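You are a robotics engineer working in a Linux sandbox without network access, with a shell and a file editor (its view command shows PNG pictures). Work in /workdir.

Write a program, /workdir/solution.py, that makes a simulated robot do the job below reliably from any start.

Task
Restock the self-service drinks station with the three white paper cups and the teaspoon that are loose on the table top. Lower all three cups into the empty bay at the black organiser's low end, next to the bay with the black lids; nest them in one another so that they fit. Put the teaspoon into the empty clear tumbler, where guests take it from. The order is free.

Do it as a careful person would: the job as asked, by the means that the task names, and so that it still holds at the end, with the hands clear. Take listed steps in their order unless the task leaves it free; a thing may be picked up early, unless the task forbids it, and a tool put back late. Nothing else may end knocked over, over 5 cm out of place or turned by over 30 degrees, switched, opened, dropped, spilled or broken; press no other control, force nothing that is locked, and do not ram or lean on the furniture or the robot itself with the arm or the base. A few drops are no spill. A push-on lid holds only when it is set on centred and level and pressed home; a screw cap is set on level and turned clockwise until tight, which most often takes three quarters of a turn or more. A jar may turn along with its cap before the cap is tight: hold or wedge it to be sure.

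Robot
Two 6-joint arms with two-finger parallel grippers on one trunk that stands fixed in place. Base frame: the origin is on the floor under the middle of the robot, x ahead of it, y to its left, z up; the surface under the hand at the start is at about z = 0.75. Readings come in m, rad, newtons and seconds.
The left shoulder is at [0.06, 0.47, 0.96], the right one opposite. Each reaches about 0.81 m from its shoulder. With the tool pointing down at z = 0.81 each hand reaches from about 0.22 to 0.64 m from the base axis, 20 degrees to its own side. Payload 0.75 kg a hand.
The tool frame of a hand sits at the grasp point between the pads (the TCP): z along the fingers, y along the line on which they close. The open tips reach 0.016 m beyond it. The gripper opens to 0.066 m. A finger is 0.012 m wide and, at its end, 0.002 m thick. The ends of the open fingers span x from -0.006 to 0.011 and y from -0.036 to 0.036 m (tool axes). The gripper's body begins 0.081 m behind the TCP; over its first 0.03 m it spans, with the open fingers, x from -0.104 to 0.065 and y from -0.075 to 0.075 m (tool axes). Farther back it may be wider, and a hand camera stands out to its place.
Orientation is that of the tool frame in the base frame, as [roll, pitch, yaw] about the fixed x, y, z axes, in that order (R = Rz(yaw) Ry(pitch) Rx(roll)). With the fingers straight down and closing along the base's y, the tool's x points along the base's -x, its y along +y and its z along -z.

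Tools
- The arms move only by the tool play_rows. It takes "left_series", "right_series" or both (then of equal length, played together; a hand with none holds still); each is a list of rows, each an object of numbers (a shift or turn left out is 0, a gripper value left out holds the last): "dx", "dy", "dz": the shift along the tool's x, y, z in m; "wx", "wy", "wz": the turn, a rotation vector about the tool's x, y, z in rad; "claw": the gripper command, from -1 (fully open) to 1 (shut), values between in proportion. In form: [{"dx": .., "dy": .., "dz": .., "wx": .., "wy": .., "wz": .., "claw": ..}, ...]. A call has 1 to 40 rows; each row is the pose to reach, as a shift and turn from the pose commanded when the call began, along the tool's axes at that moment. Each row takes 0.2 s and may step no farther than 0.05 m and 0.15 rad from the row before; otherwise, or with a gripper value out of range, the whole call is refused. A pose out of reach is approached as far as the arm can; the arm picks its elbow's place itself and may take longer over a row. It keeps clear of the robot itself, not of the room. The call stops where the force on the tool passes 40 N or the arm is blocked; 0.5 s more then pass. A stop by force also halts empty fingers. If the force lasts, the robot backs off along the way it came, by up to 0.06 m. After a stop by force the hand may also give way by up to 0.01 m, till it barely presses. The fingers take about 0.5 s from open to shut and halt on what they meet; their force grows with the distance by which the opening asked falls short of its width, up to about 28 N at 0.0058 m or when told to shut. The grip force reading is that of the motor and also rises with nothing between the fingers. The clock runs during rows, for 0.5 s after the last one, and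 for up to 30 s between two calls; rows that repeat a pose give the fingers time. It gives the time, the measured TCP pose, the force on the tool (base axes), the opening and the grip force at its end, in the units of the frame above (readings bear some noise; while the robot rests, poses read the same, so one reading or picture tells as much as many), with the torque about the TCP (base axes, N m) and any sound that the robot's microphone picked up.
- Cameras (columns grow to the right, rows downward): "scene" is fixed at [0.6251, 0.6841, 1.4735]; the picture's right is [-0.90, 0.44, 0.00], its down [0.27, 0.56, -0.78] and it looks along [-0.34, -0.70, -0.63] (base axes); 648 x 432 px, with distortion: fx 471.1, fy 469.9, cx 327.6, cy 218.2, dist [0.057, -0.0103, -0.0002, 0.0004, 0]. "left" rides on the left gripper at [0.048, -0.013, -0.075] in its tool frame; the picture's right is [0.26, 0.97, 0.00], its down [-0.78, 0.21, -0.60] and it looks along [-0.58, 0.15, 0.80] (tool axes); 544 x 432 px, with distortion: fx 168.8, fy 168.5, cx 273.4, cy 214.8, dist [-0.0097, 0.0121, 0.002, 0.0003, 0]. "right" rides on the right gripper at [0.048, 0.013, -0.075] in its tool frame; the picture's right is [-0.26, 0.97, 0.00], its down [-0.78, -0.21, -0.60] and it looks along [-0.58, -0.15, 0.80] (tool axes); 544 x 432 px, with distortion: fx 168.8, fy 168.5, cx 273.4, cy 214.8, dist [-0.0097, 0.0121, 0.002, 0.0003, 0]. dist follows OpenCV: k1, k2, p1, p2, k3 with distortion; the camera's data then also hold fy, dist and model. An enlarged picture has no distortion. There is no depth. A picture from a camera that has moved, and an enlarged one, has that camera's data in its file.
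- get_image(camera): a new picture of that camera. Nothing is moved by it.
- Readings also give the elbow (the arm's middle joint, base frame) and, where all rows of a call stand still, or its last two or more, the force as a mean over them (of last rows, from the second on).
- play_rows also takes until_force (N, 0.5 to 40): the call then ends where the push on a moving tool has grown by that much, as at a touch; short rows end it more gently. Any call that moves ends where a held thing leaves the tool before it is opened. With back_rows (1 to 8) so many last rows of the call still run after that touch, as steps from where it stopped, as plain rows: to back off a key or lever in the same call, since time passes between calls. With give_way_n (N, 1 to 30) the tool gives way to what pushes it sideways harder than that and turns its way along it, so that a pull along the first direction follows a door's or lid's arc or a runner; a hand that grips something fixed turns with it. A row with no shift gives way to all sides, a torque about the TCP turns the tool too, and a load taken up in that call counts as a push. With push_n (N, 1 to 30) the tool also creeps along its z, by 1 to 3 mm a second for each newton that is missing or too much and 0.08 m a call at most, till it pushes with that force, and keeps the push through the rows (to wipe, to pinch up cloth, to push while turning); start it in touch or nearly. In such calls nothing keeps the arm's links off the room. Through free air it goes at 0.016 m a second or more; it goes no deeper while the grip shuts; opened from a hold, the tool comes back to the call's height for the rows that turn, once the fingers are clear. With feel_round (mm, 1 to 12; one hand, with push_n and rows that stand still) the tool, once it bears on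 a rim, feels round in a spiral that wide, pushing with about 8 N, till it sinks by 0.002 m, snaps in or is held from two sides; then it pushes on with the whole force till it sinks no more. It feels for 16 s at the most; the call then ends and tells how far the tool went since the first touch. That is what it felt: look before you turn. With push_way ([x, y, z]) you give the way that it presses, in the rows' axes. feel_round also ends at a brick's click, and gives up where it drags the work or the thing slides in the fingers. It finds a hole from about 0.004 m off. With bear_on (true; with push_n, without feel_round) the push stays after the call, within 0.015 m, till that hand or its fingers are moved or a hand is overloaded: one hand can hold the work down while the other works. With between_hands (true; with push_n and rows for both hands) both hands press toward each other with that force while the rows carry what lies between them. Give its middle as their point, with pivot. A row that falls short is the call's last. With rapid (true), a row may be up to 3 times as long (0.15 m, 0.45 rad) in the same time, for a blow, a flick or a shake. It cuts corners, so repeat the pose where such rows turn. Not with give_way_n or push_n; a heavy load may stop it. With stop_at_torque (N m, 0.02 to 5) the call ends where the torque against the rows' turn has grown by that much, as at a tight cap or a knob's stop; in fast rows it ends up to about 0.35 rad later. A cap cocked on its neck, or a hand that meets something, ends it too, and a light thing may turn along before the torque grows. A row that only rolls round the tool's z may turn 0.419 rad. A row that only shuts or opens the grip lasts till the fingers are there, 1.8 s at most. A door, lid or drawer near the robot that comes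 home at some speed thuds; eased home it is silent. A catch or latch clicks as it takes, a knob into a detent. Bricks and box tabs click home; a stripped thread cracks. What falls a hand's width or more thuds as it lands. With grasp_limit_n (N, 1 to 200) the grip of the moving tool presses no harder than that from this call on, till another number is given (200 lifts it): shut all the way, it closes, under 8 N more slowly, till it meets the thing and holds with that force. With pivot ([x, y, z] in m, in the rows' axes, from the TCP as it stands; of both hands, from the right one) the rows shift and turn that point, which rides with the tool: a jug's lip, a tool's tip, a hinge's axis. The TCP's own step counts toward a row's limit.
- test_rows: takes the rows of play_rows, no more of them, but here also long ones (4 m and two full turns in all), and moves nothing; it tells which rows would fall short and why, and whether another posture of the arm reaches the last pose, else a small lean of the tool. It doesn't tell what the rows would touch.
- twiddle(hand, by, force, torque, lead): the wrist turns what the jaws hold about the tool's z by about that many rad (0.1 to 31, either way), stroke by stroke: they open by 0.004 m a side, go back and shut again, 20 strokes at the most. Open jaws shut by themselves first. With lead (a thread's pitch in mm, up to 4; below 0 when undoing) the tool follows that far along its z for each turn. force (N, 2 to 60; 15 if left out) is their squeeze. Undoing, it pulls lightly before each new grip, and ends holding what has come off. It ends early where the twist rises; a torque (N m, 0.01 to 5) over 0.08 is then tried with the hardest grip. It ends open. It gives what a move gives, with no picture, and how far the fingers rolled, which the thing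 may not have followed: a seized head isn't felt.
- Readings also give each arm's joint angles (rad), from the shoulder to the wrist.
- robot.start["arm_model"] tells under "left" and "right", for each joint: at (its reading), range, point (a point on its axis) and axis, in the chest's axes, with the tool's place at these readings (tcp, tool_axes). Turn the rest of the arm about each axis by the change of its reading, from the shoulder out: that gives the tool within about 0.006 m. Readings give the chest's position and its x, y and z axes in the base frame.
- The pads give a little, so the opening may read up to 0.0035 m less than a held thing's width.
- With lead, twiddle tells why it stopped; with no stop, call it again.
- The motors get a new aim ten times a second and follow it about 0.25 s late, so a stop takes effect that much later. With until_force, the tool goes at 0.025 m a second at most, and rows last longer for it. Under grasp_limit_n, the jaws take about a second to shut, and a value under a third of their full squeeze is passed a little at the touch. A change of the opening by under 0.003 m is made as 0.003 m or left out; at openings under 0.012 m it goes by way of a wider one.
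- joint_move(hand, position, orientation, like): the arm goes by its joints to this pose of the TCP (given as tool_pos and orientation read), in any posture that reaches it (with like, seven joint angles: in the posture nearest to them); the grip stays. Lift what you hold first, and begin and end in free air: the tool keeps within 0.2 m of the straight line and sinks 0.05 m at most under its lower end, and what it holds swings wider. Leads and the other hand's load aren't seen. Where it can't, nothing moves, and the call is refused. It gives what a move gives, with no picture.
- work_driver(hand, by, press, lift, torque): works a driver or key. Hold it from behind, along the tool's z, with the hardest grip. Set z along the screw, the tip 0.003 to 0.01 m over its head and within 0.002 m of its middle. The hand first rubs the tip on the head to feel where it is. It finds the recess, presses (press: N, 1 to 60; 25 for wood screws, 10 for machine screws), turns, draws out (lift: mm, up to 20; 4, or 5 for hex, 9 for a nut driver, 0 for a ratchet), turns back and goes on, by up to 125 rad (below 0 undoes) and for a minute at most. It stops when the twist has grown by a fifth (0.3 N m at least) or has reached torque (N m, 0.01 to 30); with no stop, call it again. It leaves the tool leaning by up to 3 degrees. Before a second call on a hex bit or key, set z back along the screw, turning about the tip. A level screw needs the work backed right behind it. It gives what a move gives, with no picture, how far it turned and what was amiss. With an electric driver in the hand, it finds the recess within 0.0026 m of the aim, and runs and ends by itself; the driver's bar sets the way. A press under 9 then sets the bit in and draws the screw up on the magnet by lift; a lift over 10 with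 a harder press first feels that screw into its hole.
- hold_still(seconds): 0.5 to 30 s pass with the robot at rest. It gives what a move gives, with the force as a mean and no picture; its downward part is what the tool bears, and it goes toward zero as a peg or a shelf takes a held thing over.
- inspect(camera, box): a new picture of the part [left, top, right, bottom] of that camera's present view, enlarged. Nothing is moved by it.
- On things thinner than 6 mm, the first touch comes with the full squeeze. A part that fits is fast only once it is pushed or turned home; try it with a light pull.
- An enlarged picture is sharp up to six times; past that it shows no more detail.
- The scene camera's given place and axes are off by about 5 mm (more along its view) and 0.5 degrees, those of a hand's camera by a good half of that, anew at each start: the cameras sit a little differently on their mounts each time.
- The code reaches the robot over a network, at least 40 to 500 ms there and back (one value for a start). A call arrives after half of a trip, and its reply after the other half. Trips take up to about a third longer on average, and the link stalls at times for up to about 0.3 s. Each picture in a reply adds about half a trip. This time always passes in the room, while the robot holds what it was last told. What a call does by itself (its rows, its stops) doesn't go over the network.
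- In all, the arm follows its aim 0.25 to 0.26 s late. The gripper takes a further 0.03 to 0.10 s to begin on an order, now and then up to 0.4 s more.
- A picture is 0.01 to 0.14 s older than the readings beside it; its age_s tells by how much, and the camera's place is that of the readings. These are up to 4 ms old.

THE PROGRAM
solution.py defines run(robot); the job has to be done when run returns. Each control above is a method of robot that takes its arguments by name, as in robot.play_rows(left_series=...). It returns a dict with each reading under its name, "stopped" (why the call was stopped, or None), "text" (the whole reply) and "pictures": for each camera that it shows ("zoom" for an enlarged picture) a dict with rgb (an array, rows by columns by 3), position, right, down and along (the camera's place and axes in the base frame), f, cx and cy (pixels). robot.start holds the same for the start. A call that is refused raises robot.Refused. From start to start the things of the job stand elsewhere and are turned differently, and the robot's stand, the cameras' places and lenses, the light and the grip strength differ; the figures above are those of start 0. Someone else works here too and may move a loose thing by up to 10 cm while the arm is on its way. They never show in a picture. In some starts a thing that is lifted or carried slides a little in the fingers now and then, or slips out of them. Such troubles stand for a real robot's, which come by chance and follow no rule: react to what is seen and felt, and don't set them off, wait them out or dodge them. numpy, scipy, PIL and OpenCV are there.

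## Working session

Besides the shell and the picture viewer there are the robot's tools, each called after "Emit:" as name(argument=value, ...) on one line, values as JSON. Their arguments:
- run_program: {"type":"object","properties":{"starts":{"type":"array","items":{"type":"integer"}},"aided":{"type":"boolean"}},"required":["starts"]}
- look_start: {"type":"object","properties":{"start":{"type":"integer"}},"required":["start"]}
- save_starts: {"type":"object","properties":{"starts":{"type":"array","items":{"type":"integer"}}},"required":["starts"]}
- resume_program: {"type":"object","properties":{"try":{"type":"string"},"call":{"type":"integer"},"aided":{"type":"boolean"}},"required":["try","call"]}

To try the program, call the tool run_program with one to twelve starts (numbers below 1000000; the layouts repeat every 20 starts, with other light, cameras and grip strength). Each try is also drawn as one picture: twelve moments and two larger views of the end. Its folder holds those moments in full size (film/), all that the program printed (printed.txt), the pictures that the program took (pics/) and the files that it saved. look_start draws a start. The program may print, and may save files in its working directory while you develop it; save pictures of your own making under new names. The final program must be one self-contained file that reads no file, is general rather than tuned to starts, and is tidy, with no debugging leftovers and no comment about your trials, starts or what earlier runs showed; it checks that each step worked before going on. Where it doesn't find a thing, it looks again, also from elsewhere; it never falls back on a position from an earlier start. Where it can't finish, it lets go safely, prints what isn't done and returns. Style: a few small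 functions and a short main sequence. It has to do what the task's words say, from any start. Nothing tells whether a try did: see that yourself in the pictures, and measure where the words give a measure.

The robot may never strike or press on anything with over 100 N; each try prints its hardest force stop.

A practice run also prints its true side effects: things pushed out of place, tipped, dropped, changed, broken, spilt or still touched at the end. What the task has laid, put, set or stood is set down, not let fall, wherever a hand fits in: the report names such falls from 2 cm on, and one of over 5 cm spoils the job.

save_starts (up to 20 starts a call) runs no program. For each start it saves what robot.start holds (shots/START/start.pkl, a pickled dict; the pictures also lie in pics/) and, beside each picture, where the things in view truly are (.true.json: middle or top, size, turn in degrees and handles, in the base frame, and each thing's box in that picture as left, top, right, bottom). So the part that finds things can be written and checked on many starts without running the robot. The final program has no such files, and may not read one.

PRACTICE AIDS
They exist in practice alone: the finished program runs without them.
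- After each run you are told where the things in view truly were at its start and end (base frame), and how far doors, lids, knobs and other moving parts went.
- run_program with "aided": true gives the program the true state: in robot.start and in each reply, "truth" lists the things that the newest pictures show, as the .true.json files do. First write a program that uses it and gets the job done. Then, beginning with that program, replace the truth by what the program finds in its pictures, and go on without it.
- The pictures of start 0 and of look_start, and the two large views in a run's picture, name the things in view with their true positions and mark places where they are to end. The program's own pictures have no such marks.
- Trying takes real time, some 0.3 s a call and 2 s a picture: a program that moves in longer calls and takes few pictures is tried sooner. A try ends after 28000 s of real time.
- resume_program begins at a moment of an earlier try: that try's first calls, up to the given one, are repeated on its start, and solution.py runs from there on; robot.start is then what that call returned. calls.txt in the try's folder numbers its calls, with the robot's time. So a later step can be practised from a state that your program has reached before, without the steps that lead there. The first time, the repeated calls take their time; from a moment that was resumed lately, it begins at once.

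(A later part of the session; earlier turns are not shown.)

```bash
cd /workdir/runs; sed -n '/plan teaspoon/,$p' 012_start34/log.txt | cut -c1-210 | sed 's/cups stack.*spoon \[/spoon [/' | head -70; echo; head -22 012_start28/log.txt | cut -c1-230
```

```text
  plan teaspoon table right q [ 1.248  0.806  1.308  0.028  0.968 -0.657] tool z [ 0.  0. -1.] at [0.008 0.    0.001] cpu 61
  [25] call 298 spoon d [ 0 -1  0  0  0 -7] at [0.228 0.023 0.75 ] score [1.24] w 0.0197
  [26] call 301 spoon d [0 0 0 0 0 0] at [0.228 0.023 0.75 ] score [1.12] w 0.0197
  settled [ -1.   -4.   -2.  -10.2   3.4   2.3]
      truth 305 play_rows teaspoon [0.229 0.022 0.757] tilt 16 yaw -64.0 [0.746, 0.768]
  grip 0 call 305 w 0.0035 tool [0.228 0.014 0.765] q [ 1.246  0.801  1.325  0.029  0.969 -0.655] F [-4.3, -11.4, 5.1] widths [0.0035]
      truth 306 play_rows teaspoon [0.229 0.02  0.776] tilt 87 yaw -61.0 [0.752, 0.801]
      truth 307 play_rows teaspoon [0.238 0.026 0.757] tilt 13 yaw -51.0 [0.747, 0.768]
  grip 0.022 call 307 w 0.0219 tool [0.227 0.011 0.78 ] q [ 1.248  0.774  1.319  0.022  1.02  -0.651] F [4.0, 11.0, -8.1] widths [0.0]
>> 308 the teaspoon is not seen in the right hand
[27] call 341 t 1224 cpu 31 spoon [0.233 0.025 0.75 ] Spoon scores [0.6  0.25] [1.   0.36] [0.92 0.45] [0.74 0.31] [0.74 0.3
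  plan teaspoon table right q [ 1.256  0.839  1.241  0.028  1.002 -0.988] tool z [ 0.  0. -1.] at [-0.004  0.     0.001] cpu 63
  [28] call 346 spoon d [ 0  0  0  0  0 -3] at [0.233 0.025 0.75 ] score [1.13] w 0.0203
  [29] call 349 spoon d [-1  3  0  0  0 24] at [0.233 0.028 0.75 ] score [1.06] w 0.0203
  grip 0.022 call 354 w 0.0203 tool [0.228 0.035 0.778] q [ 1.258  0.827  1.222  0.029  1.026 -1.007] F [-1.5, -8.2, 4.1] widths []
>> 355 the right arm does not get to its place
[30] call 388 t 1406 cpu 31 spoon [0.233 0.025 0.75 ] Spoon scores [0.6  0.32] [0.99 0.34] [0.88 0.41] [0.73 0.35] [0.73 0.3
  plan teaspoon table right q [ 1.256  0.839  1.242  0.028  1.001 -0.989] tool z [ 0.  0. -1.] at [-0.004  0.     0.001] cpu 66
  [31] call 393 spoon d [ 0  0  0  0  0 -6] at [0.233 0.025 0.75 ] score [1.13] w 0.02
  [32] call 396 spoon d [ 0  3  0  0  0 26] at [0.233 0.028 0.75 ] score [1.05] w 0.02
  grip 0.022 call 401 w 0.023 tool [0.227 0.033 0.78 ] q [ 1.259  0.824  1.223  0.029  1.039 -1.008] F [0.4, 0.8, 4.0] widths []
>> 402 the right arm does not get to its place
[33] call 435 t 1589 cpu 31 spoon [0.233 0.025 0.75 ] Spoon scores [0.6  0.24] [0.95 0.37] [0.89 0.38] [0.74 0.37] [0.74 0.3
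  plan teaspoon table right q [ 1.256  0.839  1.241  0.028  1.002 -0.988] tool z [ 0.  0. -1.] at [-0.004  0.     0.001] cpu 61
  [34] call 440 spoon d [ 0  0  0  0  0 -2] at [0.233 0.025 0.75 ] score [1.15] w 0.02
  [35] call 443 spoon d [ 0  3  0  0  0 20] at [0.233 0.027 0.75 ] score [1.08] w 0.02
  grip 0.022 call 448 w 0.023 tool [0.228 0.032 0.775] q [ 1.257  0.828  1.233  0.027  1.019 -1.008] F [-1.0, -1.6, 4.2] widths []
>> 449 the right arm does not get to its place
[36] call 482 t 1771 cpu 31 spoon [0.233 0.025 0.75 ] Spoon scores [0.6  0.26] [1.   0.37] [0.86 0.47] [0.74 0.34] [0.74 0.3
  plan teaspoon table right q [ 1.256  0.839  1.241  0.028  1.002 -0.989] tool z [ 0.  0. -1.] at [-0.004  0.     0.001] cpu 62
  [37] call 487 spoon d [ 0  0  0  0  0 -7] at [0.233 0.025 0.75 ] score [1.14] w 0.0197
  [38] call 490 spoon d [ 0  2  0  0  0 26] at [0.233 0.027 0.75 ] score [1.13] w 0.0197
  grip 0.022 call 495 w 0.0227 tool [0.227 0.03  0.781] q [ 1.258  0.817  1.233  0.028  1.041 -1.014] F [0.1, -3.7, 4.5] widths []
>> 496 the right arm does not get to its place
[39] call 528 t 1944 cpu 29 spoon [0.233 0.025 0.75 ] Spoon scores [0.59 0.28] [0.95 0.33] [0.89 0.47] [0.74 0.36] [0.74 0.3
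  plan teaspoon table right q [ 1.256  0.839  1.241  0.028  1.002 -0.989] tool z [ 0.  0. -1.] at [-0.004  0.     0.001] cpu 55
  [40] call 533 spoon d [ 0  0  0  0  0 -2] at [0.233 0.025 0.75 ] score [1.12] w 0.0197
  [41] call 536 spoon d [ 0  1  0  0  0 13] at [0.233 0.026 0.75 ] score [1.11] w 0.0197
  settled [-0.3 -0.8  1.3 -3.1  4.6  0.6]
  grip 0 call 540 w 0.0051 tool [0.228 0.031 0.768] q [ 1.255  0.84   1.235  0.031  1.009 -1.002] F [-3.9, -13.1, 6.5] widths [0.0051]
      truth 541 play_rows teaspoon [0.234 0.019 0.768] tilt 11 yaw -51.0 [0.758, 0.779]
      truth 542 inspect teaspoon [0.234 0.021 0.771] tilt 11 yaw -51.0 [0.761, 0.781]
  [42] call 543 spoon d [ -1   1   1  20 -16  -7] at [0.229 0.02  0.764] score [0.68 0.65] w 0.0051
      truth 544 play_rows teaspoon [ 0.303 -0.113  0.822] tilt 11 yaw -177.0 [0.812, 0.832]
      truth 545 play_rows teaspoon [ 0.304 -0.119  0.806] tilt 11 yaw 179.0 [0.797, 0.816]
  [43] call 547 spoon d [ -2   0  -4 117  -1 -15] at [ 0.299 -0.119  0.798] score [0.76 0.7 ] w 0.0051
      truth 548 play_rows teaspoon [ 0.304 -0.12   0.803] tilt 4 yaw 180.0 [0.795, 0.811]
      truth 549 play_rows teaspoon [ 0.305 -0.118  0.795] tilt 4 yaw 180.0 [0.787, 0.803]
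  [44] call 551 spoon d [  1   1   0 103   4 -12] at [ 0.301 -0.118  0.787] score [0.71 0.67] w 0.0051
      truth 552 play_rows teaspoon [ 0.305 -0.12   0.786] tilt 2 yaw -179.0 [0.779, 0.794]
      truth 553 play_rows teaspoon [ 0.302 -0.122  0.773] tilt 2 yaw -179.0 [0.764, 0.781]
      truth 554 play_rows teaspoon [ 0.303 -0.12   0.759] tilt 2 yaw -179.0 [0.751, 0.767]
  settled [-1.2 -0.5 -1.4 -6.8  0.   2.1]
  grip 0.022 call 555 w 0.0219 tool [ 0.307 -0.118  0.77 ] q [ 1.014  0.656  1.617 -0.088  0.984  1.075] F [-9.2, -13.3, 5.1] widths [0.0051, 0.0051, 0.0051, 0.0051, 0.0051, 0.0051, 0.0051, 0.0051]
[45] call 588 t 2152 cpu 25 spoon [ 0.299 -0.12   0.75 ] Spoon scores [0.6  0.29] [1.   0.36] [0.88 0.45] [0.81 0.4 ] [0.81 
  plan teaspoon tumbler right q [0.825 0.71  1.544 0.275 1.051 0.71 ] tool z [ 0.296 -0.    -0.955] at [-0.019  0.     0.003] cpu 5
  [46] call 592 spoon d [0 0 0 0 0 4] at [ 0.299 -0.12   0.75 ] score [1.34] w 0.02
  [47] call 595 spoon d [ 0  0  0  0  0 -6] at [ 0.299 -0.12   0.75 ] score [1.35] w 0.02
  settled [-0.2  0.6 -1.3  2.5 -0.2  1.5]
  grip 0 call 599 w 0.0062 tool [ 0.326 -0.12   0.765] q [0.826 0.713 1.544 0.276 1.047 0.71 ] F [3.0, 1.2, 7.4] widths [0.0062]
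  [48] call 602 spoon d [-1  0  0 46 -7 -1] at [ 0.295 -0.122  0.764] score [0.76 0.7 ] w 0.0062
      truth 603 play_rows teaspoon [ 0.542 -0.23   0.952] tilt 66 yaw 145.0 [0.885, 1.02]
      truth 604 play_rows teaspoon [ 0.56  -0.236  0.928] tilt 72 yaw 136.0 [0.859, 0.997]
  [49] call 606 tumbler_rim d [0 0 0 0 0 0] at [ 0.545 -0.224  0.841] score [0.97] w 0.0059
  [50] call 608 spoon d [  1  -2   2 -33 -14 -26] at [ 0.56  -0.243  0.925] score [0.73 0.69] w 0.0059
      truth 609 play_rows teaspoon [ 0.558 -0.23   0.919] tilt 69 yaw 135.0 [0.851, 0.987]
      truth 610 play_rows teaspoon [ 0.558 -0.231  0.867] tilt 69 yaw 135.0 [0.799, 0.935]
  [51] call 612 spoon d [ 0  0  1  6 -2  4] at [ 0.558 -0.238  0.863] score [0.66 0.63] w 0.0059
      truth 613 play_rows teaspoon [ 0.559 -0.23   0.858] tilt 69 yaw 135.0 [0.79, 0.926]
      truth 614 play_rows teaspoon [ 0.557 -0.232  0.84 ] tilt 70 yaw 138.0 [0.772, 0.909]

      truth 1 joint_move paper cup [0.471 0.207 0.815] tilt 0 yaw 179.0 [0.75, 0.88]
      truth 1 joint_move front left organiser bay [0.596 0.213 0.753] tilt None yaw -90.0 None
      truth 1 joint_move paper cup [0.424 0.346 0.815] tilt 0 yaw 132.0 [0.75, 0.88]
      truth 1 joint_move paper cup [0.247 0.268 0.815] tilt 0 yaw -111.0 [0.75, 0.88]
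      truth 1 joint_move teaspoon [0.25  0.024 0.757] tilt 0 yaw 38.0 [0.75, 0.764]
      truth 1 joint_move tumbler [ 0.588 -0.065  0.796] tilt 0 yaw -64.0 [0.75, 0.842]
cal [-0.002 -0.    -0.006  0.005 -0.006  0.001] [ 0.004 -0.002 -0.003 -0.006  0.009 -0.048 -0.     0.    -0.   ] [-0.014  0.     0.001  0.043  0.014  0.028  0.     0.001 -0.   ]
[1] call 74 t 228 cpu 28 cups [0.473 0.209 0.879 1.   ] [0.426 0.348 0.879 1.   ] [0.249 0.27  0.88  1.   ] stack None bay [0.597 0.215 0.753] tumbler [ 0.589 -0.064  0.841] spoon [0.251 0.026 0.75 ] Spoon scores [0.47 0.29] [0.89
  plan cup organiser left q [ 0.765  0.409  1.692 -0.432  0.734  0.813] tool z [ 0.435 -0.023 -0.9  ] at [-0.008 -0.041 -0.014] cpu 2
  [2] call 78 cup d [ 0  0  1 -1 -1  0] at [0.473 0.209 0.88 ] score [1.32] w 0.028
  [3] call 81 cup d [ 0  0  0 -1  1  0] at [0.473 0.209 0.88 ] score [1.27] w 0.028
  settled [ 0.2  0.6 -0.4  6.  -1.2  2.6]
  grip 0 call 85 w 0.001 tool [0.461 0.168 0.881] q [ 0.767  0.408  1.696 -0.448  0.737  0.828] F [3.5, -1.7, 6.9] widths [0.001]
      truth 86 play_rows paper cup [0.467 0.209 0.829] tilt 1 yaw 180.0 [0.764, 0.895]
  [4] call 88 cup d [  0  -1  -1 -22   8   0] at [0.469 0.211 0.894] score [1.12 1.08] w 0.001
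      truth 89 play_rows paper cup [0.585 0.213 0.991] tilt 1 yaw 138.0 [0.925, 1.057]
      truth 90 play_rows paper cup [0.596 0.215 0.929] tilt 0 yaw 134.0 [0.863, 0.994]
  [5] call 92 organiser d [-7 -1  0  0  0 12] at [0.535 0.159 0.75 ] score [0.64] w 0.001
  [6] call 94 cup d [ 0  1 -1 -2  6  0] at [0.598 0.216 0.992] score [1.23 1.2 ] w 0.001
      truth 95 play_rows paper cup [0.589 0.217 0.925] tilt 0 yaw 135.0 [0.86, 0.99]
      truth 96 play_rows paper cup [0.589 0.211 0.859] tilt 0 yaw 134.0 [0.794, 0.924]
  [7] call 98 cup d [ 0  0  1  0 -3  0] at [0.59  0.212 0.924] score [1.24 1.19] w 0.001
```

```bash
cd /workdir/runs && for s in 38 32; do sed -n '/STOP/,$p' 012_start$s/log.txt | cut -c1-260 | sed 's/cups stack.*spoon \[/spoon [/' | grep -v "truth" | head -20; grep -A1 STOP 012_start$s/log.txt | tail -1; done; grep -h "scores" 012_*/log.txt | sed 's/.*scores//' | awk '{print}' | grep -c INCOMPLETE; grep -h settled 012_*/log.txt | tr -d '[]' | awk '{d=sqrt($2*$2+$3*$3+$4*$4); if (d>3.5) print}'; grep -H "force" 012_*/log.txt | grep -v STOP | cut -c1-120 | head -20
```

```text
   STOP 308 stopped in row 17 (right hand): the held thing left the tool; the commanded pose is now the measured one | t: 1109.5 left_tool_pos: [0.2147, 0.6909, 1.1276] left_orientation: [-3.117, 0.023, -2.152] left_ft_force: [0.4, -0.3, 0.0] left_torque: [-0.
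>> 308 the right arm stopped: stopped in row 17 (right hand): the held thing left the tool; the commanded pose is now the measured one
[28] call 341 t 1224 cpu 69 spoon [ 0.31  -0.013  0.75 ] TurnedSpoon scores [0.7  0.22] [0.92 0.38] [0.9  0.52] [0.61 0.35] [0.61 0.35] [0.72 0.61] [0.72 0.61] 
  plan teaspoon tumbler right q [0.903 0.828 1.31  0.331 1.033 1.371] tool z [ 0.296 -0.    -0.955] at [-0.019  0.     0.003] cpu 4
  [29] call 346 turned_spoon d [1 0 0 0 0 0] at [ 0.311 -0.013  0.75 ] score [1.1] w 0.0196
  [30] call 349 turned_spoon d [0 0 0 0 0 0] at [ 0.311 -0.013  0.75 ] score [1.04] w 0.0196
  settled [-0.2  0.6  0.5  3.5 -3.9 -0.2]
  grip 0 call 354 w 0.0061 tool [ 0.332 -0.029  0.766] q [0.902 0.83  1.31  0.329 1.035 1.37 ] F [-7.9, -10.7, 5.8] widths [0.0061, 0.0, 0.0, 0.0061]
  [31] call 357 turned_spoon d [  1   0   2  16 -25  19] at [ 0.306 -0.018  0.762] score [0.66 0.59] w 0.0061
  [32] call 361 tumbler_rim d [0 1 0 0 0 0] at [ 0.469 -0.244  0.841] score [1.1] w 0.0061
  [33] call 363 turned_spoon d [ -1   2   0 -15 -28 -24] at [ 0.457 -0.228  0.918] score [1.01 0.8 ] w 0.0061
  [34] call 367 turned_spoon d [  1   1  -2   6  -7 -17] at [ 0.457 -0.23   0.859] score [0.94 0.92] w 0.0061
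  settled [-0.2  0.7 -1.1  1.9 -3.8 -3.5]
  grip 0.022 call 371 w 0.0221 tool [ 0.459 -0.236  0.857] q [ 0.232  0.847  1.198  0.721  1.669 -2.226] F [1.0, -0.5, 3.7] widths [0.0061, 0.0061, 0.0061, 0.0061, 0.0061, 0.0061, 0.0061, 0.0061]
[35] call 404 t 1438 cpu 91 cups stack [0.591 0.17  0.916] bay [0.591 0.17  0.753] tumbler [ 0.469 -0.244  0.841] spoon None Spoon scores [0.69 0.28] [0.9  0.38] [0.92 0.46] [0.33 0.31] [0.43 0.39] [0.43 0.39] [0.43 0.42] [0.43 0.42] INCOMPLETE
[36] call 427 t 1551 cpu 135 cups stack [0.591 0.17  0.916] bay [0.591 0.17  0.753] tumbler [ 0.469 -0.244  0.841] spoon None Spoon scores [0.74 0.29] [0.96 0.44] [0.92 0.51] [0.44 0.34] [0.44 0.42] [0.44 0.44] [0.44 0.44] [0.44 0.44] INCOMPLETE
[37] call 453 t 1678 cpu 205 spoon [ 0.449 -0.228  0.816] TurnedSpoon scores [0.74 0.29] [0.98 0.43] [0.96 0.51] [0.43 0.4 ] [0.45 0.44] [0.48 0.45] [0.56 0.48] [0.56 0.48] 
>> 453 Done.
      truth 308 play_rows teaspoon [ 0.314 -0.019  0.758] tilt 176 yaw 145.0 [0.747, 0.769]
   STOP 271 stopped in row 6 (right hand): the held thing left the tool; the commanded pose is now the measured one | t: 956.4 left_tool_pos: [0.21, 0.6986, 1.124] left_orientation: [3.127, -0.003, -2.136] left_ft_force: [-0.2, 0.3, 0.0] left_torque: [0.0, 0.0
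>> 271 the right arm stopped: stopped in row 6 (right hand): the held thing left the tool; the commanded pose is now the measured one
[26] call 304 t 1072 cpu 35 spoon [0.241 0.035 0.75 ] Spoon scores [0.62 0.2 ] [1.   0.36] [0.92 0.49] [0.84 0.43] [0.84 0.43] 
  plan teaspoon tumbler right q [1.105 0.71  1.552 0.505 0.646 2.533] tool z [ 0.296  0.19  -0.936] at [-0.012  0.     0.005] cpu 9
  [27] call 309 spoon d [ 0 -1  0  0  0 10] at [0.241 0.034 0.75 ] score [1.25] w 0.0197
  [28] call 312 spoon d [ 0  0  0  0  0 -1] at [0.241 0.035 0.75 ] score [1.4] w 0.0197
  settled [ 0.7  2.   1.3  3.4 -3.4 -0.2]
  grip 0 call 316 w 0.0055 tool [0.24  0.016 0.769] q [1.104 0.711 1.546 0.506 0.649 2.524] F [-4.1, -7.5, 5.1] widths [0.0055, 0.0, 0.0, 0.0055]
  [29] call 319 spoon d [  1  -2  -1  18 -18 -31] at [0.24  0.029 0.76 ] score [0.69 0.67] w 0.0053
  [30] call 323 tumbler_rim d [1 0 0 0 0 0] at [ 0.547 -0.215  0.841] score [1.1] w 0.0052
  [31] call 325 spoon d [  0   0   0  32 -68  97] at [ 0.561 -0.229  0.922] score [0.84 0.76] w 0.0052
  [32] call 329 spoon d [   1   -3    3 -143 -140   93] at [ 0.561 -0.234  0.867] score [0.32 0.3 ] w 0.0018
  settled [-0.6 -1.7 -3.1 -5.1  2.3 -1.5]
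  grip 0.022 call 333 w 0.0218 tool [ 0.55  -0.214  0.849] q [ 0.755  0.926  1.05  -0.836  1.385  1.778] F [-1.0, 0.3, 2.8] widths [0.0053, 0.0053, 0.0052, 0.0018, 0.0018, 0.0018, 0.0018, 0.0018]
[33] call 367 t 1288 cpu 49 spoon [ 0.565 -0.224  0.813] Spoon scores [0.61 0.21] [0.95 0.38] [0.88 0.45] [0.46 0.4 ] [0.79 0.78] [0.79 0.78] 
>> 367 Done.
      truth 271 play_rows teaspoon [0.244 0.042 0.757] tilt 0 yaw 79.0 [0.75, 0.764]
3
  settled -1.1  2.  -3.1 13.3  7.9  1.6
  settled -0.6 -1.7 -3.1 -5.1  2.3 -1.5
  settled  -1.   -4.   -2.  -10.2   3.4   2.3
```

```bash
cd /workdir; cat build.sh; wc -l dev/*.py; cat dev/a_core.py dev/b_fit.py
```

```text
cd /workdir; cat dev/a_core.py dev/b_fit.py dev/b_shapes.py dev/c_robot.py dev/d_plan.py dev/e_job.py $@ > solution.py; python -c "import solution"; rm -rf __pycache__
  264 dev/a_core.py
  143 dev/b_fit.py
   69 dev/b_shapes.py
  257 dev/c_robot.py
  298 dev/d_plan.py
   81 dev/debug.py
  179 dev/e_job.py
   28 dev/exp1.py
   34 dev/exp2.py
   97 dev/exp3.py
   22 dev/exp4.py
   46 dev/exp5.py
   18 dev/exp6.py
   44 dev/exp7.py
   81 dev/lib0.py
 1661 total
from copy import copy
from functools import cached_property
from itertools import product

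import cv2
import numpy as np
from scipy.ndimage import gaussian_filter1d
from scipy.optimize import least_squares
from scipy.spatial.transform import Rotation

TABLE = 0.75
UP = np.array([0.0, 0.0, 1.0])
WORK_AREA = ((0.15, 0.90), (-0.44, 0.56))
MOST_TRANSFERS = 12
JOINTS = [0, 1, 3, 4, 5, 6]
HAND_VIEW = (90, 0, 454, 289)
GRIPPER_BOXES = np.array([  # spans along the tool's x, y and z, from the fingertips back, the fingers nearly shut
    [(-0.002, 0.009), (-0.012, 0.012), (0.0, 0.016)], [(-0.014, 0.015), (-0.024, 0.024), (-0.03, -0.008)],
    [(-0.022, 0.021), (-0.035, 0.035), (-0.055, -0.03)], [(-0.025, 0.032), (-0.04, 0.04), (-0.08, -0.06)],
    [(0.03, 0.065), (-0.03, 0.03), (-0.11, -0.078)], [(-0.022, 0.025), (-0.075, 0.075), (-0.11, -0.08)],
    [(-0.12, -0.06), (-0.03, 0.03), (-0.135, -0.085)], [(-0.035, 0.035), (-0.035, 0.035), (-0.24, -0.11)]])
CALIBRATION_POSES = [  # x, y, z, roll, lean, tip of the left hand; mirrored for the right one
    (0.36, 0.28, 1.04, 0.0, -0.4, 0.0), (0.36, 0.18, 1.02, 1.6, -0.4, 0.0), (0.36, 0.12, 1.02, 0.3, -0.1, 0.45),
    (0.30, 0.05, 0.99, -0.6, 0.25, 0.0), (0.32, 0.10, 1.00, -2.3, -0.3, 0.0), (0.48, 0.20, 1.00, -1.2, 0.0, -0.3),
    (0.34, 0.22, 1.08, -0.8, -0.3, 0.0)]
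SURVEYS = [  # x, y, z, lean of the left hand, for a first look and two further ones
    [(0.30, 0.28, 1.07, -0.1), (0.42, 0.26, 1.07, 0.0), (0.50, 0.20, 1.07, 0.3), (0.34, 0.08, 1.05, 0.0)],
    [(0.34, 0.36, 1.04, -0.3), (0.53, 0.27, 1.03, 0.25), (0.44, 0.12, 1.02, 0.3), (0.30, 0.14, 1.02, -0.2)],
    [(0.46, 0.38, 1.03, -0.2), (0.38, 0.18, 1.02, -0.3), (0.52, 0.12, 1.02, 0.5), (0.26, 0.03, 1.02, 0.0)]]


class Trouble(Exception):
    """A step did not work out."""


# ---------------------------------------------------------------- geometry

def unit(v):
    v = np.asarray(v, float)
    return v / np.linalg.norm(v, axis=-1, keepdims=True)


def rot(vector):
    return cv2.Rodrigues(np.asarray(vector, float))[0]


def rotvec(matrix):
    return Rotation.from_matrix(matrix[:3, :3]).as_rotvec()


def pose(axes=np.eye(3), place=(0, 0, 0)):
    frame = np.eye(4)
    frame[:3, :3], frame[:3, 3] = axes, place
    return frame


def inverse(frame):
    return pose(frame[:3, :3].T, -frame[:3, :3].T @ frame[:3, 3])


def apply(frame, points):
    return np.asarray(points) @ frame[:3, :3].T + frame[:3, 3]


def shifted(frame, by):
    return pose(frame[:3, :3], frame[:3, 3] + by)


def nudged(frame, change):
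    """The frame shifted by change[:3] and turned about its own origin by change[3:]."""
    return pose(rot(change[3:]) @ frame[:3, :3], frame[:3, 3] + change[:3])


def difference(start, goal):
    """The change that nudges start onto goal."""
    return np.r_[goal[:3, 3] - start[:3, 3], rotvec(goal[:3, :3] @ start[:3, :3].T)]


def angle_about(axis, start, goal):
    """The turn about the axis that brings one direction nearest to another."""
    return np.arctan2(axis @ np.cross(start, goal), start @ goal - (axis @ start) * (axis @ goal))


def heading(angle):
    return np.array([np.cos(angle), np.sin(angle), 0.0])


def tool_down(yaw, lean=0.0, tip=0.0):
    """Tool axes pointing down, leant towards the heading yaw and tipped about the tool's x."""
    return rot(UP * yaw) @ np.diag([-1.0, 1.0, -1.0]) @ rot([0, -lean, 0]) @ rot([tip, 0, 0])


def circle(radius, count=25, height=0.0):
    angles = np.linspace(0, 2 * np.pi, count)
    return np.c_[radius * np.cos(angles), radius * np.sin(angles), np.full(count, height)]


# ---------------------------------------------------------------- pictures

class Grid:
    """A level raster over the work area; rows run along x, columns along y."""

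    def __init__(self, height, cell):
        self.cell, self.origin = cell, np.array([WORK_AREA[0][0], WORK_AREA[1][0], height])
        self.x, self.y = (np.arange(*span, cell) for span in WORK_AREA)

    def point(self, row, column):
        return self.origin + self.cell * np.stack([row, column, 0 * row], axis=-1)


class View:
    """A picture and the camera that took it; locate() gives its place by the latest calibration, and tool is
    the pose of a gripper that is in the way."""

    def __init__(self, picture, locate):
        self.locate, self.tool, self.size = locate, None, np.array(picture["rgb"].shape[1::-1])
        self.lens = np.array([[picture["f"], 0, picture["cx"]], [0, picture["f"], picture["cy"]], [0, 0, 1]])
        self.grey = np.sqrt(picture["rgb"].astype(np.float32) @ np.float32([0.2, 0.35, 0.45]) + 10)

    @property
    def eye(self):
        return self.locate()[:3, 3]

    @cached_property
    def slopes(self):
        """The brightness gradient, in units of its noise."""
        smooth = cv2.GaussianBlur(self.grey, (0, 0), 0.9)
        gradient = np.dstack([cv2.Sobel(smooth, -1, 1, 0), cv2.Sobel(smooth, -1, 0, 1)])
        return gradient / max(np.median(np.linalg.norm(gradient, axis=2)), 0.05)

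    def project(self, points):
        """Pixels of the points; those behind the camera land far outside the picture."""
        rays = apply(inverse(self.locate()), points) @ self.lens.T
        return np.where(rays[:, 2:] > 0.005, rays[:, :2] / np.maximum(rays[:, 2:], 0.005), -1e4)

    def shows(self, pixels, margin=1):
        return ((pixels >= margin) & (pixels <= self.size - 1 - margin)).all(axis=-1)

    def hides(self, points):
        """Which of the points lie behind the gripper."""
        if self.tool is None:
            return np.zeros(len(points), bool)
        eye, points = apply(inverse(self.tool), self.eye), apply(inverse(self.tool), points)
        crossings = (GRIPPER_BOXES[:, None] - eye[:, None]) / (points - eye)[..., None]
        enter, leave = crossings.min(axis=3).max(axis=2), crossings.max(axis=3).min(axis=2)
        return ((0 < enter) & (enter < np.minimum(leave, 1))).any(axis=0)

    def from_above(self, grid):
        """The picture redrawn on the grid, and where that is valid and not too oblique."""
        camera, eye = self.locate(), self.eye
        plane = np.c_[[0, grid.cell, 0], [grid.cell, 0, 0], grid.origin - eye]
        drawn = cv2.warpPerspective(self.grey, self.lens @ camera[:3, :3].T @ plane, (len(grid.y), len(grid.x)),
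                                    flags=cv2.INTER_LINEAR | cv2.WARP_INVERSE_MAP, borderValue=-1e4)
        near = np.hypot(grid.x[:, None] - eye[0], grid.y - eye[1]) < 2 * (eye[2] - grid.origin[2])
        return np.maximum(drawn, 3), cv2.erode(((drawn > 0) & near).astype(np.uint8), np.ones((9, 9)))


def camera_pose(picture):
    axes = np.array([picture["right"], picture["down"], picture["along"]], float).T
    return pose(Rotation.from_matrix(axes).as_matrix(), picture["position"])


def on_table(camera, rays):
    """Where rays, given in the camera's axes, meet the table."""
    rays = rays @ camera[:3, :3].T
    return camera[:3, 3] + rays * ((TABLE - camera[2, 3]) / rays[:, 2])[:, None]


def texture(view, grid):
    """The fine pattern of the table top, whatever the light; zero where the view has none."""
    grey, valid = view.from_above(grid)
    sharp, soft = (cv2.GaussianBlur(np.log(grey), (0, 0), blur / grid.cell) for blur in (0.0015, 0.006))
    return np.tanh((sharp - soft) / 0.015) * valid


def merged(layers):
    """The mean of layers that are zero where they have no data."""
    return np.sum(layers, axis=0) / np.maximum(np.count_nonzero(layers, axis=0), 1).astype(np.float32)


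def peak_offset(before, at, after):
    return 0.5 * (before - after) / np.minimum(before + after - 2 * at, -1e-9)


def match_texture(seen, reference, grid, reach):
    """Pairs of grid points at which patches of the two patterns agree, outliers dropped."""
    half, reach = round(0.02 / grid.cell), round(reach / grid.cell)
    padded, pairs = np.pad(reference, reach), []
    for i in range(half, seen.shape[0] - half, half):
        for j in range(half, seen.shape[1] - half, half):
            patch = seen[i - half:i + half + 1, j - half:j + half + 1]
            if (patch == 0).mean() > 0.05:
                continue
            window = padded[i - half:i + half + 1 + 2 * reach, j - half:j + half + 1 + 2 * reach]
            fit = cv2.matchTemplate(window, patch, cv2.TM_CCOEFF_NORMED)
            a, b = np.unravel_index(fit.argmax(), fit.shape)
            if fit[a, b] > 0.5 and 0 < a < 2 * reach and 0 < b < 2 * reach:
                pairs.append([i, j, i + a - reach + peak_offset(*fit[a - 1:a + 2, b]),
                              j + b - reach + peak_offset(*fit[a, b - 1:b + 2])])
    pairs = np.array(pairs, float).reshape(-1, 4)
    keep = np.zeros(len(pairs), bool)
    if len(pairs) >= 15:
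        keep = cv2.findHomography(pairs[:, :2], pairs[:, 2:], cv2.RANSAC, 1.2, maxIters=5000)[1].ravel() > 0
    pairs = pairs[keep] if keep.sum() >= 15 else pairs[:0]
    return grid.point(*pairs[:, :2].T), grid.point(*pairs[:, 2:].T)


# ---------------------------------------------------------------- kinematics

class Chain:
    """The joints of one arm as the robot describes them."""

    def __init__(self, model, chest):
        self.zero, self.limits = np.array(model["at"])[JOINTS], np.array(model["range"])[JOINTS]
        self.points, self.axes = np.array(model["point"])[JOINTS] + chest, unit(np.array(model["axis"])[JOINTS])
        axes = Rotation.from_matrix(np.array(model["tool_axes"]).T).as_matrix()
        self.tool = pose(axes, np.array(model["tcp"]) + chest)

    def links(self, angles):
        """The tool's pose, and a point on each joint's axis and that axis."""
        frame, points, axes = np.eye(4), [], []
        for point, axis, turn in zip(self.points, self.axes, angles - self.zero):
            points.append(apply(frame, point))
            axes.append(frame[:3, :3] @ axis)
            turned = rot(axis * turn)
            frame = frame @ pose(turned, point - turned @ point)
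        return frame @ self.tool, np.array(points), np.array(axes)

    def forward(self, angles):
        return self.links(angles)[0]

    def solve(self, goal, angles):
        """The joint angles next to the given ones that put the tool at the goal, or None."""
        for _ in range(30):
            tool, points, axes = self.links(angles)
            error = difference(tool, goal)
            if np.abs(error).max() < 2e-5:
                return angles
            jacobian = np.c_[np.cross(axes, tool[:3, 3] - points), axes].T
            step = np.linalg.solve(jacobian.T @ jacobian + 1e-6 * np.eye(6), jacobian.T @ error)
            angles = angles + step * min(1, 0.5 / np.abs(step).max())
        return None

    def rough_solution(self, goal):
        """Joint angles for the goal in closed form, elbow up and wrist bent forward; None if out of reach."""
        shoulder, elbow, wrist = self.points[[1, 2, 4]]
        target = apply(goal @ inverse(self.tool), wrist) - shoulder
        upper, lower, far = map(np.linalg.norm, (elbow - shoulder, wrist - elbow, target))
        if far > upper + lower:
            return None
        bend = np.arccos((far ** 2 - upper ** 2 - lower ** 2) / (2 * upper * lower))
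        turns = np.zeros(6)
        turns[2] = bend - angle_about(self.axes[2], elbow - shoulder, wrist - elbow)
        turns[0] = angle_about(self.axes[0], wrist - shoulder, target)
        _, points, axes = self.links(self.zero + turns)
        turns[1] = angle_about(axes[1], points[4] - shoulder, target)
        _, _, axes = self.links(self.zero + turns)
        last = goal[:3, :3] @ self.tool[:3, :3].T @ self.axes[5]
        turns[3] = angle_about(axes[3], axes[5], last)
        _, _, axes = self.links(self.zero + turns)
        turns[4] = angle_about(axes[4], axes[5], last)
        tool, _, axes = self.links(self.zero + turns)
        turns[5] = angle_about(axes[5], tool[:3, 0], goal[:3, 0])
        return (self.zero + turns + np.pi) % (2 * np.pi) - np.pi


# ---------------------------------------------------------------- finding outlines in pictures
#
# A shape is a function of the eye's place in the thing's own frame. It gives the outline seen from there,
# as rows of: point, direction, half width (of a band; 0 for an edge), shade (1 light band, -1 dark, 0 either).

STEP = 0.0002


def wire(path, half_width=0.0, shade=0, gap=0.004):
    """Outline rows along a broken line."""
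    rows = []
    for start, end in zip(np.array(path[:-1], float), np.array(path[1:], float)):
        count = max(1, round(np.linalg.norm(end - start) / gap))
        rows += [[*(start + (i + 0.5) / count * (end - start)), *unit(end - start), half_width, shade]
                 for i in range(count)]
    return np.array(rows)


def carried(frame, outline):
    return np.c_[apply(frame, outline[:, :3]), outline[:, 3:6] @ frame[:3, :3].T, outline[:, 6:]]


def edge_table(view, shape, frame, reach):
    """Which points of the outline are in view; for those, how well an edge fits at each step across the
    outline, and how a shift and turn of the thing move them across it."""
    outline = carried(frame, shape(apply(inverse(frame), view.eye)))
    seen = view.shows(view.project(outline[:, :3]), 3) & ~view.hides(outline[:, :3])
    points, along, half_width, shade = np.split(outline[seen], [3, 6, 7], axis=1)
    pixels = view.project(points)
    jacobian = np.stack([view.project(points + 1e-4 * axis) - pixels for axis in np.eye(3)], axis=-1) / 1e-4
    tangent = unit(np.einsum("nij,nj->ni", jacobian, along))
    normal = tangent[:, ::-1] * [1, -1]
    across = np.einsum("ni,nij->nj", normal, jacobian)
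    scale = np.linalg.norm(across, axis=1, keepdims=True)
    steps = np.arange(-round(reach / STEP), round(reach / STEP) + 1) * STEP
    table = np.zeros((len(points), len(steps)))
    for side in (-1, 1) if seen.any() else ():
        places = pixels[:, None] + ((steps + side * half_width) * scale)[..., None] * normal[:, None]
        gradient = cv2.remap(view.slopes, places.astype(np.float32), None, cv2.INTER_CUBIC)
        rise = -side * np.einsum("nmi,ni->nm", gradient, normal)
        stray = np.abs(np.einsum("nmi,ni->nm", gradient, tangent))
        table += 0.5 * np.log1p(np.maximum(np.abs(rise) * np.where(rise * shade < 0, 0.4, 1) - stray, 0) / 2)
    across = across / scale @ frame[:3, :3]
    return seen, table, np.c_[across, np.cross(apply(inverse(frame), points), across)]


def best_change(table, slope, spread):
    """The shift and turn that put most of the outline on edges, by a narrowing random search."""
    random = np.random.default_rng(0)
    mean, scatter = np.zeros(6), np.eye(6)
    rows, last = np.arange(len(table)), table.shape[1] - 1
    for _ in range(6 + 2 * np.count_nonzero(spread)):
        trials = np.clip(random.multivariate_normal(mean, scatter, 400), -3, 3)
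        places = (trials * spread) @ slope.T / STEP + last / 2
        soft = gaussian_filter1d(table, max(0.12 * places.std(axis=0).mean(), 0.5), axis=1, mode="nearest")
        low = np.clip(places.astype(int), 0, last - 1)
        part = np.clip(places - low, 0, 1)
        score = ((soft[rows, low] * (1 - part) + soft[rows, low + 1] * part) * (places > 0) * (places < last)).sum(axis=1)
        best = trials[np.argsort(score - 0.2 * (trials ** 2).sum(axis=1))[-30:]]
        mean, scatter = best.mean(axis=0), 0.15 * scatter + np.cov(best.T)
    return mean * spread


def fit(views, shape, frame, spread, reach=0.012):
    """The pose near the frame at which the shape fits the pictures best. The spread tells how far it may
    shift along and turn about its own axes."""
    for share in (1, 0.3) if views else ():
        _, table, slope = map(np.concatenate, zip(*(edge_table(view, shape, frame, share * reach) for view in views)))
        if len(table) >= 12:
            frame = frame @ nudged(np.eye(4), best_change(table, slope, share * np.array(spread)))
    return frame


def support(views, shape, frame):
    """The share of the outline that lies on clear edges, for each viewpoint, best first."""
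    hits = {}
    for view in views:
        seen, table, _ = edge_table(view, shape, frame, 0.0014)
        seen[seen] = table[:, 1:-1].max(axis=1) > np.maximum(table[:, [0, -1]].max(axis=1), 0.8)
        hits[tuple(view.eye)] = hits.get(tuple(view.eye), False) | seen
    return np.array(sorted([hit.mean() for hit in hits.values()] + [0, 0, 0], reverse=True))


def edge_maps(views, height, cell, directions):
    """How clearly the views together show an edge of each direction at each cell of a level plane."""
    grid, field, count = Grid(height, cell / 2), 0, 0
    for view in views:
        grey, valid = view.from_above(grid)
        grey = cv2.GaussianBlur(grey, (0, 0), 0.8)
        gradient = cv2.Sobel(grey, -1, 0, 1) + 1j * cv2.Sobel(grey, -1, 1, 0)
        field, count = field - valid * gradient ** 2 / (np.abs(gradient) ** 2 + 0.5), count + valid
    field = field / np.sqrt(count + np.float32(1))
    real, imaginary = (cv2.GaussianBlur(part, (0, 0), 1.5)[::2, ::2] for part in (field.real, field.imag))
    return [np.maximum(real * float(np.cos(angle)) + imaginary * float(np.sin(angle)), 0)
            for angle in np.arange(directions) * 2 * np.pi / directions]


def search(views, shape, height, turns, cell, count):
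    """Level poses at that height, anywhere in the work area, at which the shape may be; likeliest first."""
    outline, directions = shape(UP), 12
    outline = outline[np.abs(outline[:, 5]) < 0.5]
    layers = np.round(outline[:, 2] / (2 * cell)).astype(int)
    pad = int(np.linalg.norm(outline[:, :2], axis=1).max() / cell) + 2
    maps = {layer: np.pad(edge_maps(views, height + 2 * cell * layer, cell, directions),
                          [(0, 0), (pad, pad), (pad, pad)]) for layer in set(layers)}
    rows, columns = np.array(maps[layers[0]].shape[1:]) - 2 * pad
    best, best_yaw = np.zeros((2, rows, columns))
    for yaw in np.arange(turns) * 2 * np.pi / turns:
        turned, score = carried(pose(rot(UP * yaw)), outline), np.zeros((rows, columns), np.float32)
        ways = np.round(np.arctan2(turned[:, 4], turned[:, 3]) / np.pi * directions).astype(int) % directions
        for layer, way, (i, j) in zip(layers, ways, np.round(turned[:, :2] / cell).astype(int) + pad):
            score += maps[layer][way, i:i + rows, j:j + columns]
        best_yaw[score > best], best = yaw, np.maximum(score, best)
    peaks = np.argwhere(best == cv2.dilate(best, np.ones((9, 9))))
    peaks = peaks[np.argsort(-best[tuple(peaks.T)])[:count]]
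    return [pose(rot(UP * best_yaw[i, j]), Grid(height, cell).point(i, j)) for i, j in peaks]


def rating(views, shape, frame):
    """The support from the three best viewpoints."""
    return support(views, shape, frame)[:3].mean()


def rated(views, shape, guesses, spread):
    """The fitted pose for each guess, after its rating."""
    return [(rating(views, shape, frame), frame) for frame in (fit(views, shape, guess, spread) for guess in guesses)]


def find(views, shape, heights, turns=1, cell=0.002, count=5, lift=0.0):
    """Rated poses of a level thing that may be anywhere."""
    guesses = [frame for height in heights for frame in search(views, shape, height, turns, cell, count)]
    return rated(views, shape, guesses, [cell, cell, lift, 0, 0, np.pi / turns if turns > 1 else 0])


def likely(found, least):
    """The poses rated above that, best first."""
    return [frame for score, frame in sorted(found, key=lambda each: -each[0]) if score > least]


def likeliest(found, least):
    return next(iter(likely(found, least)), None)
```

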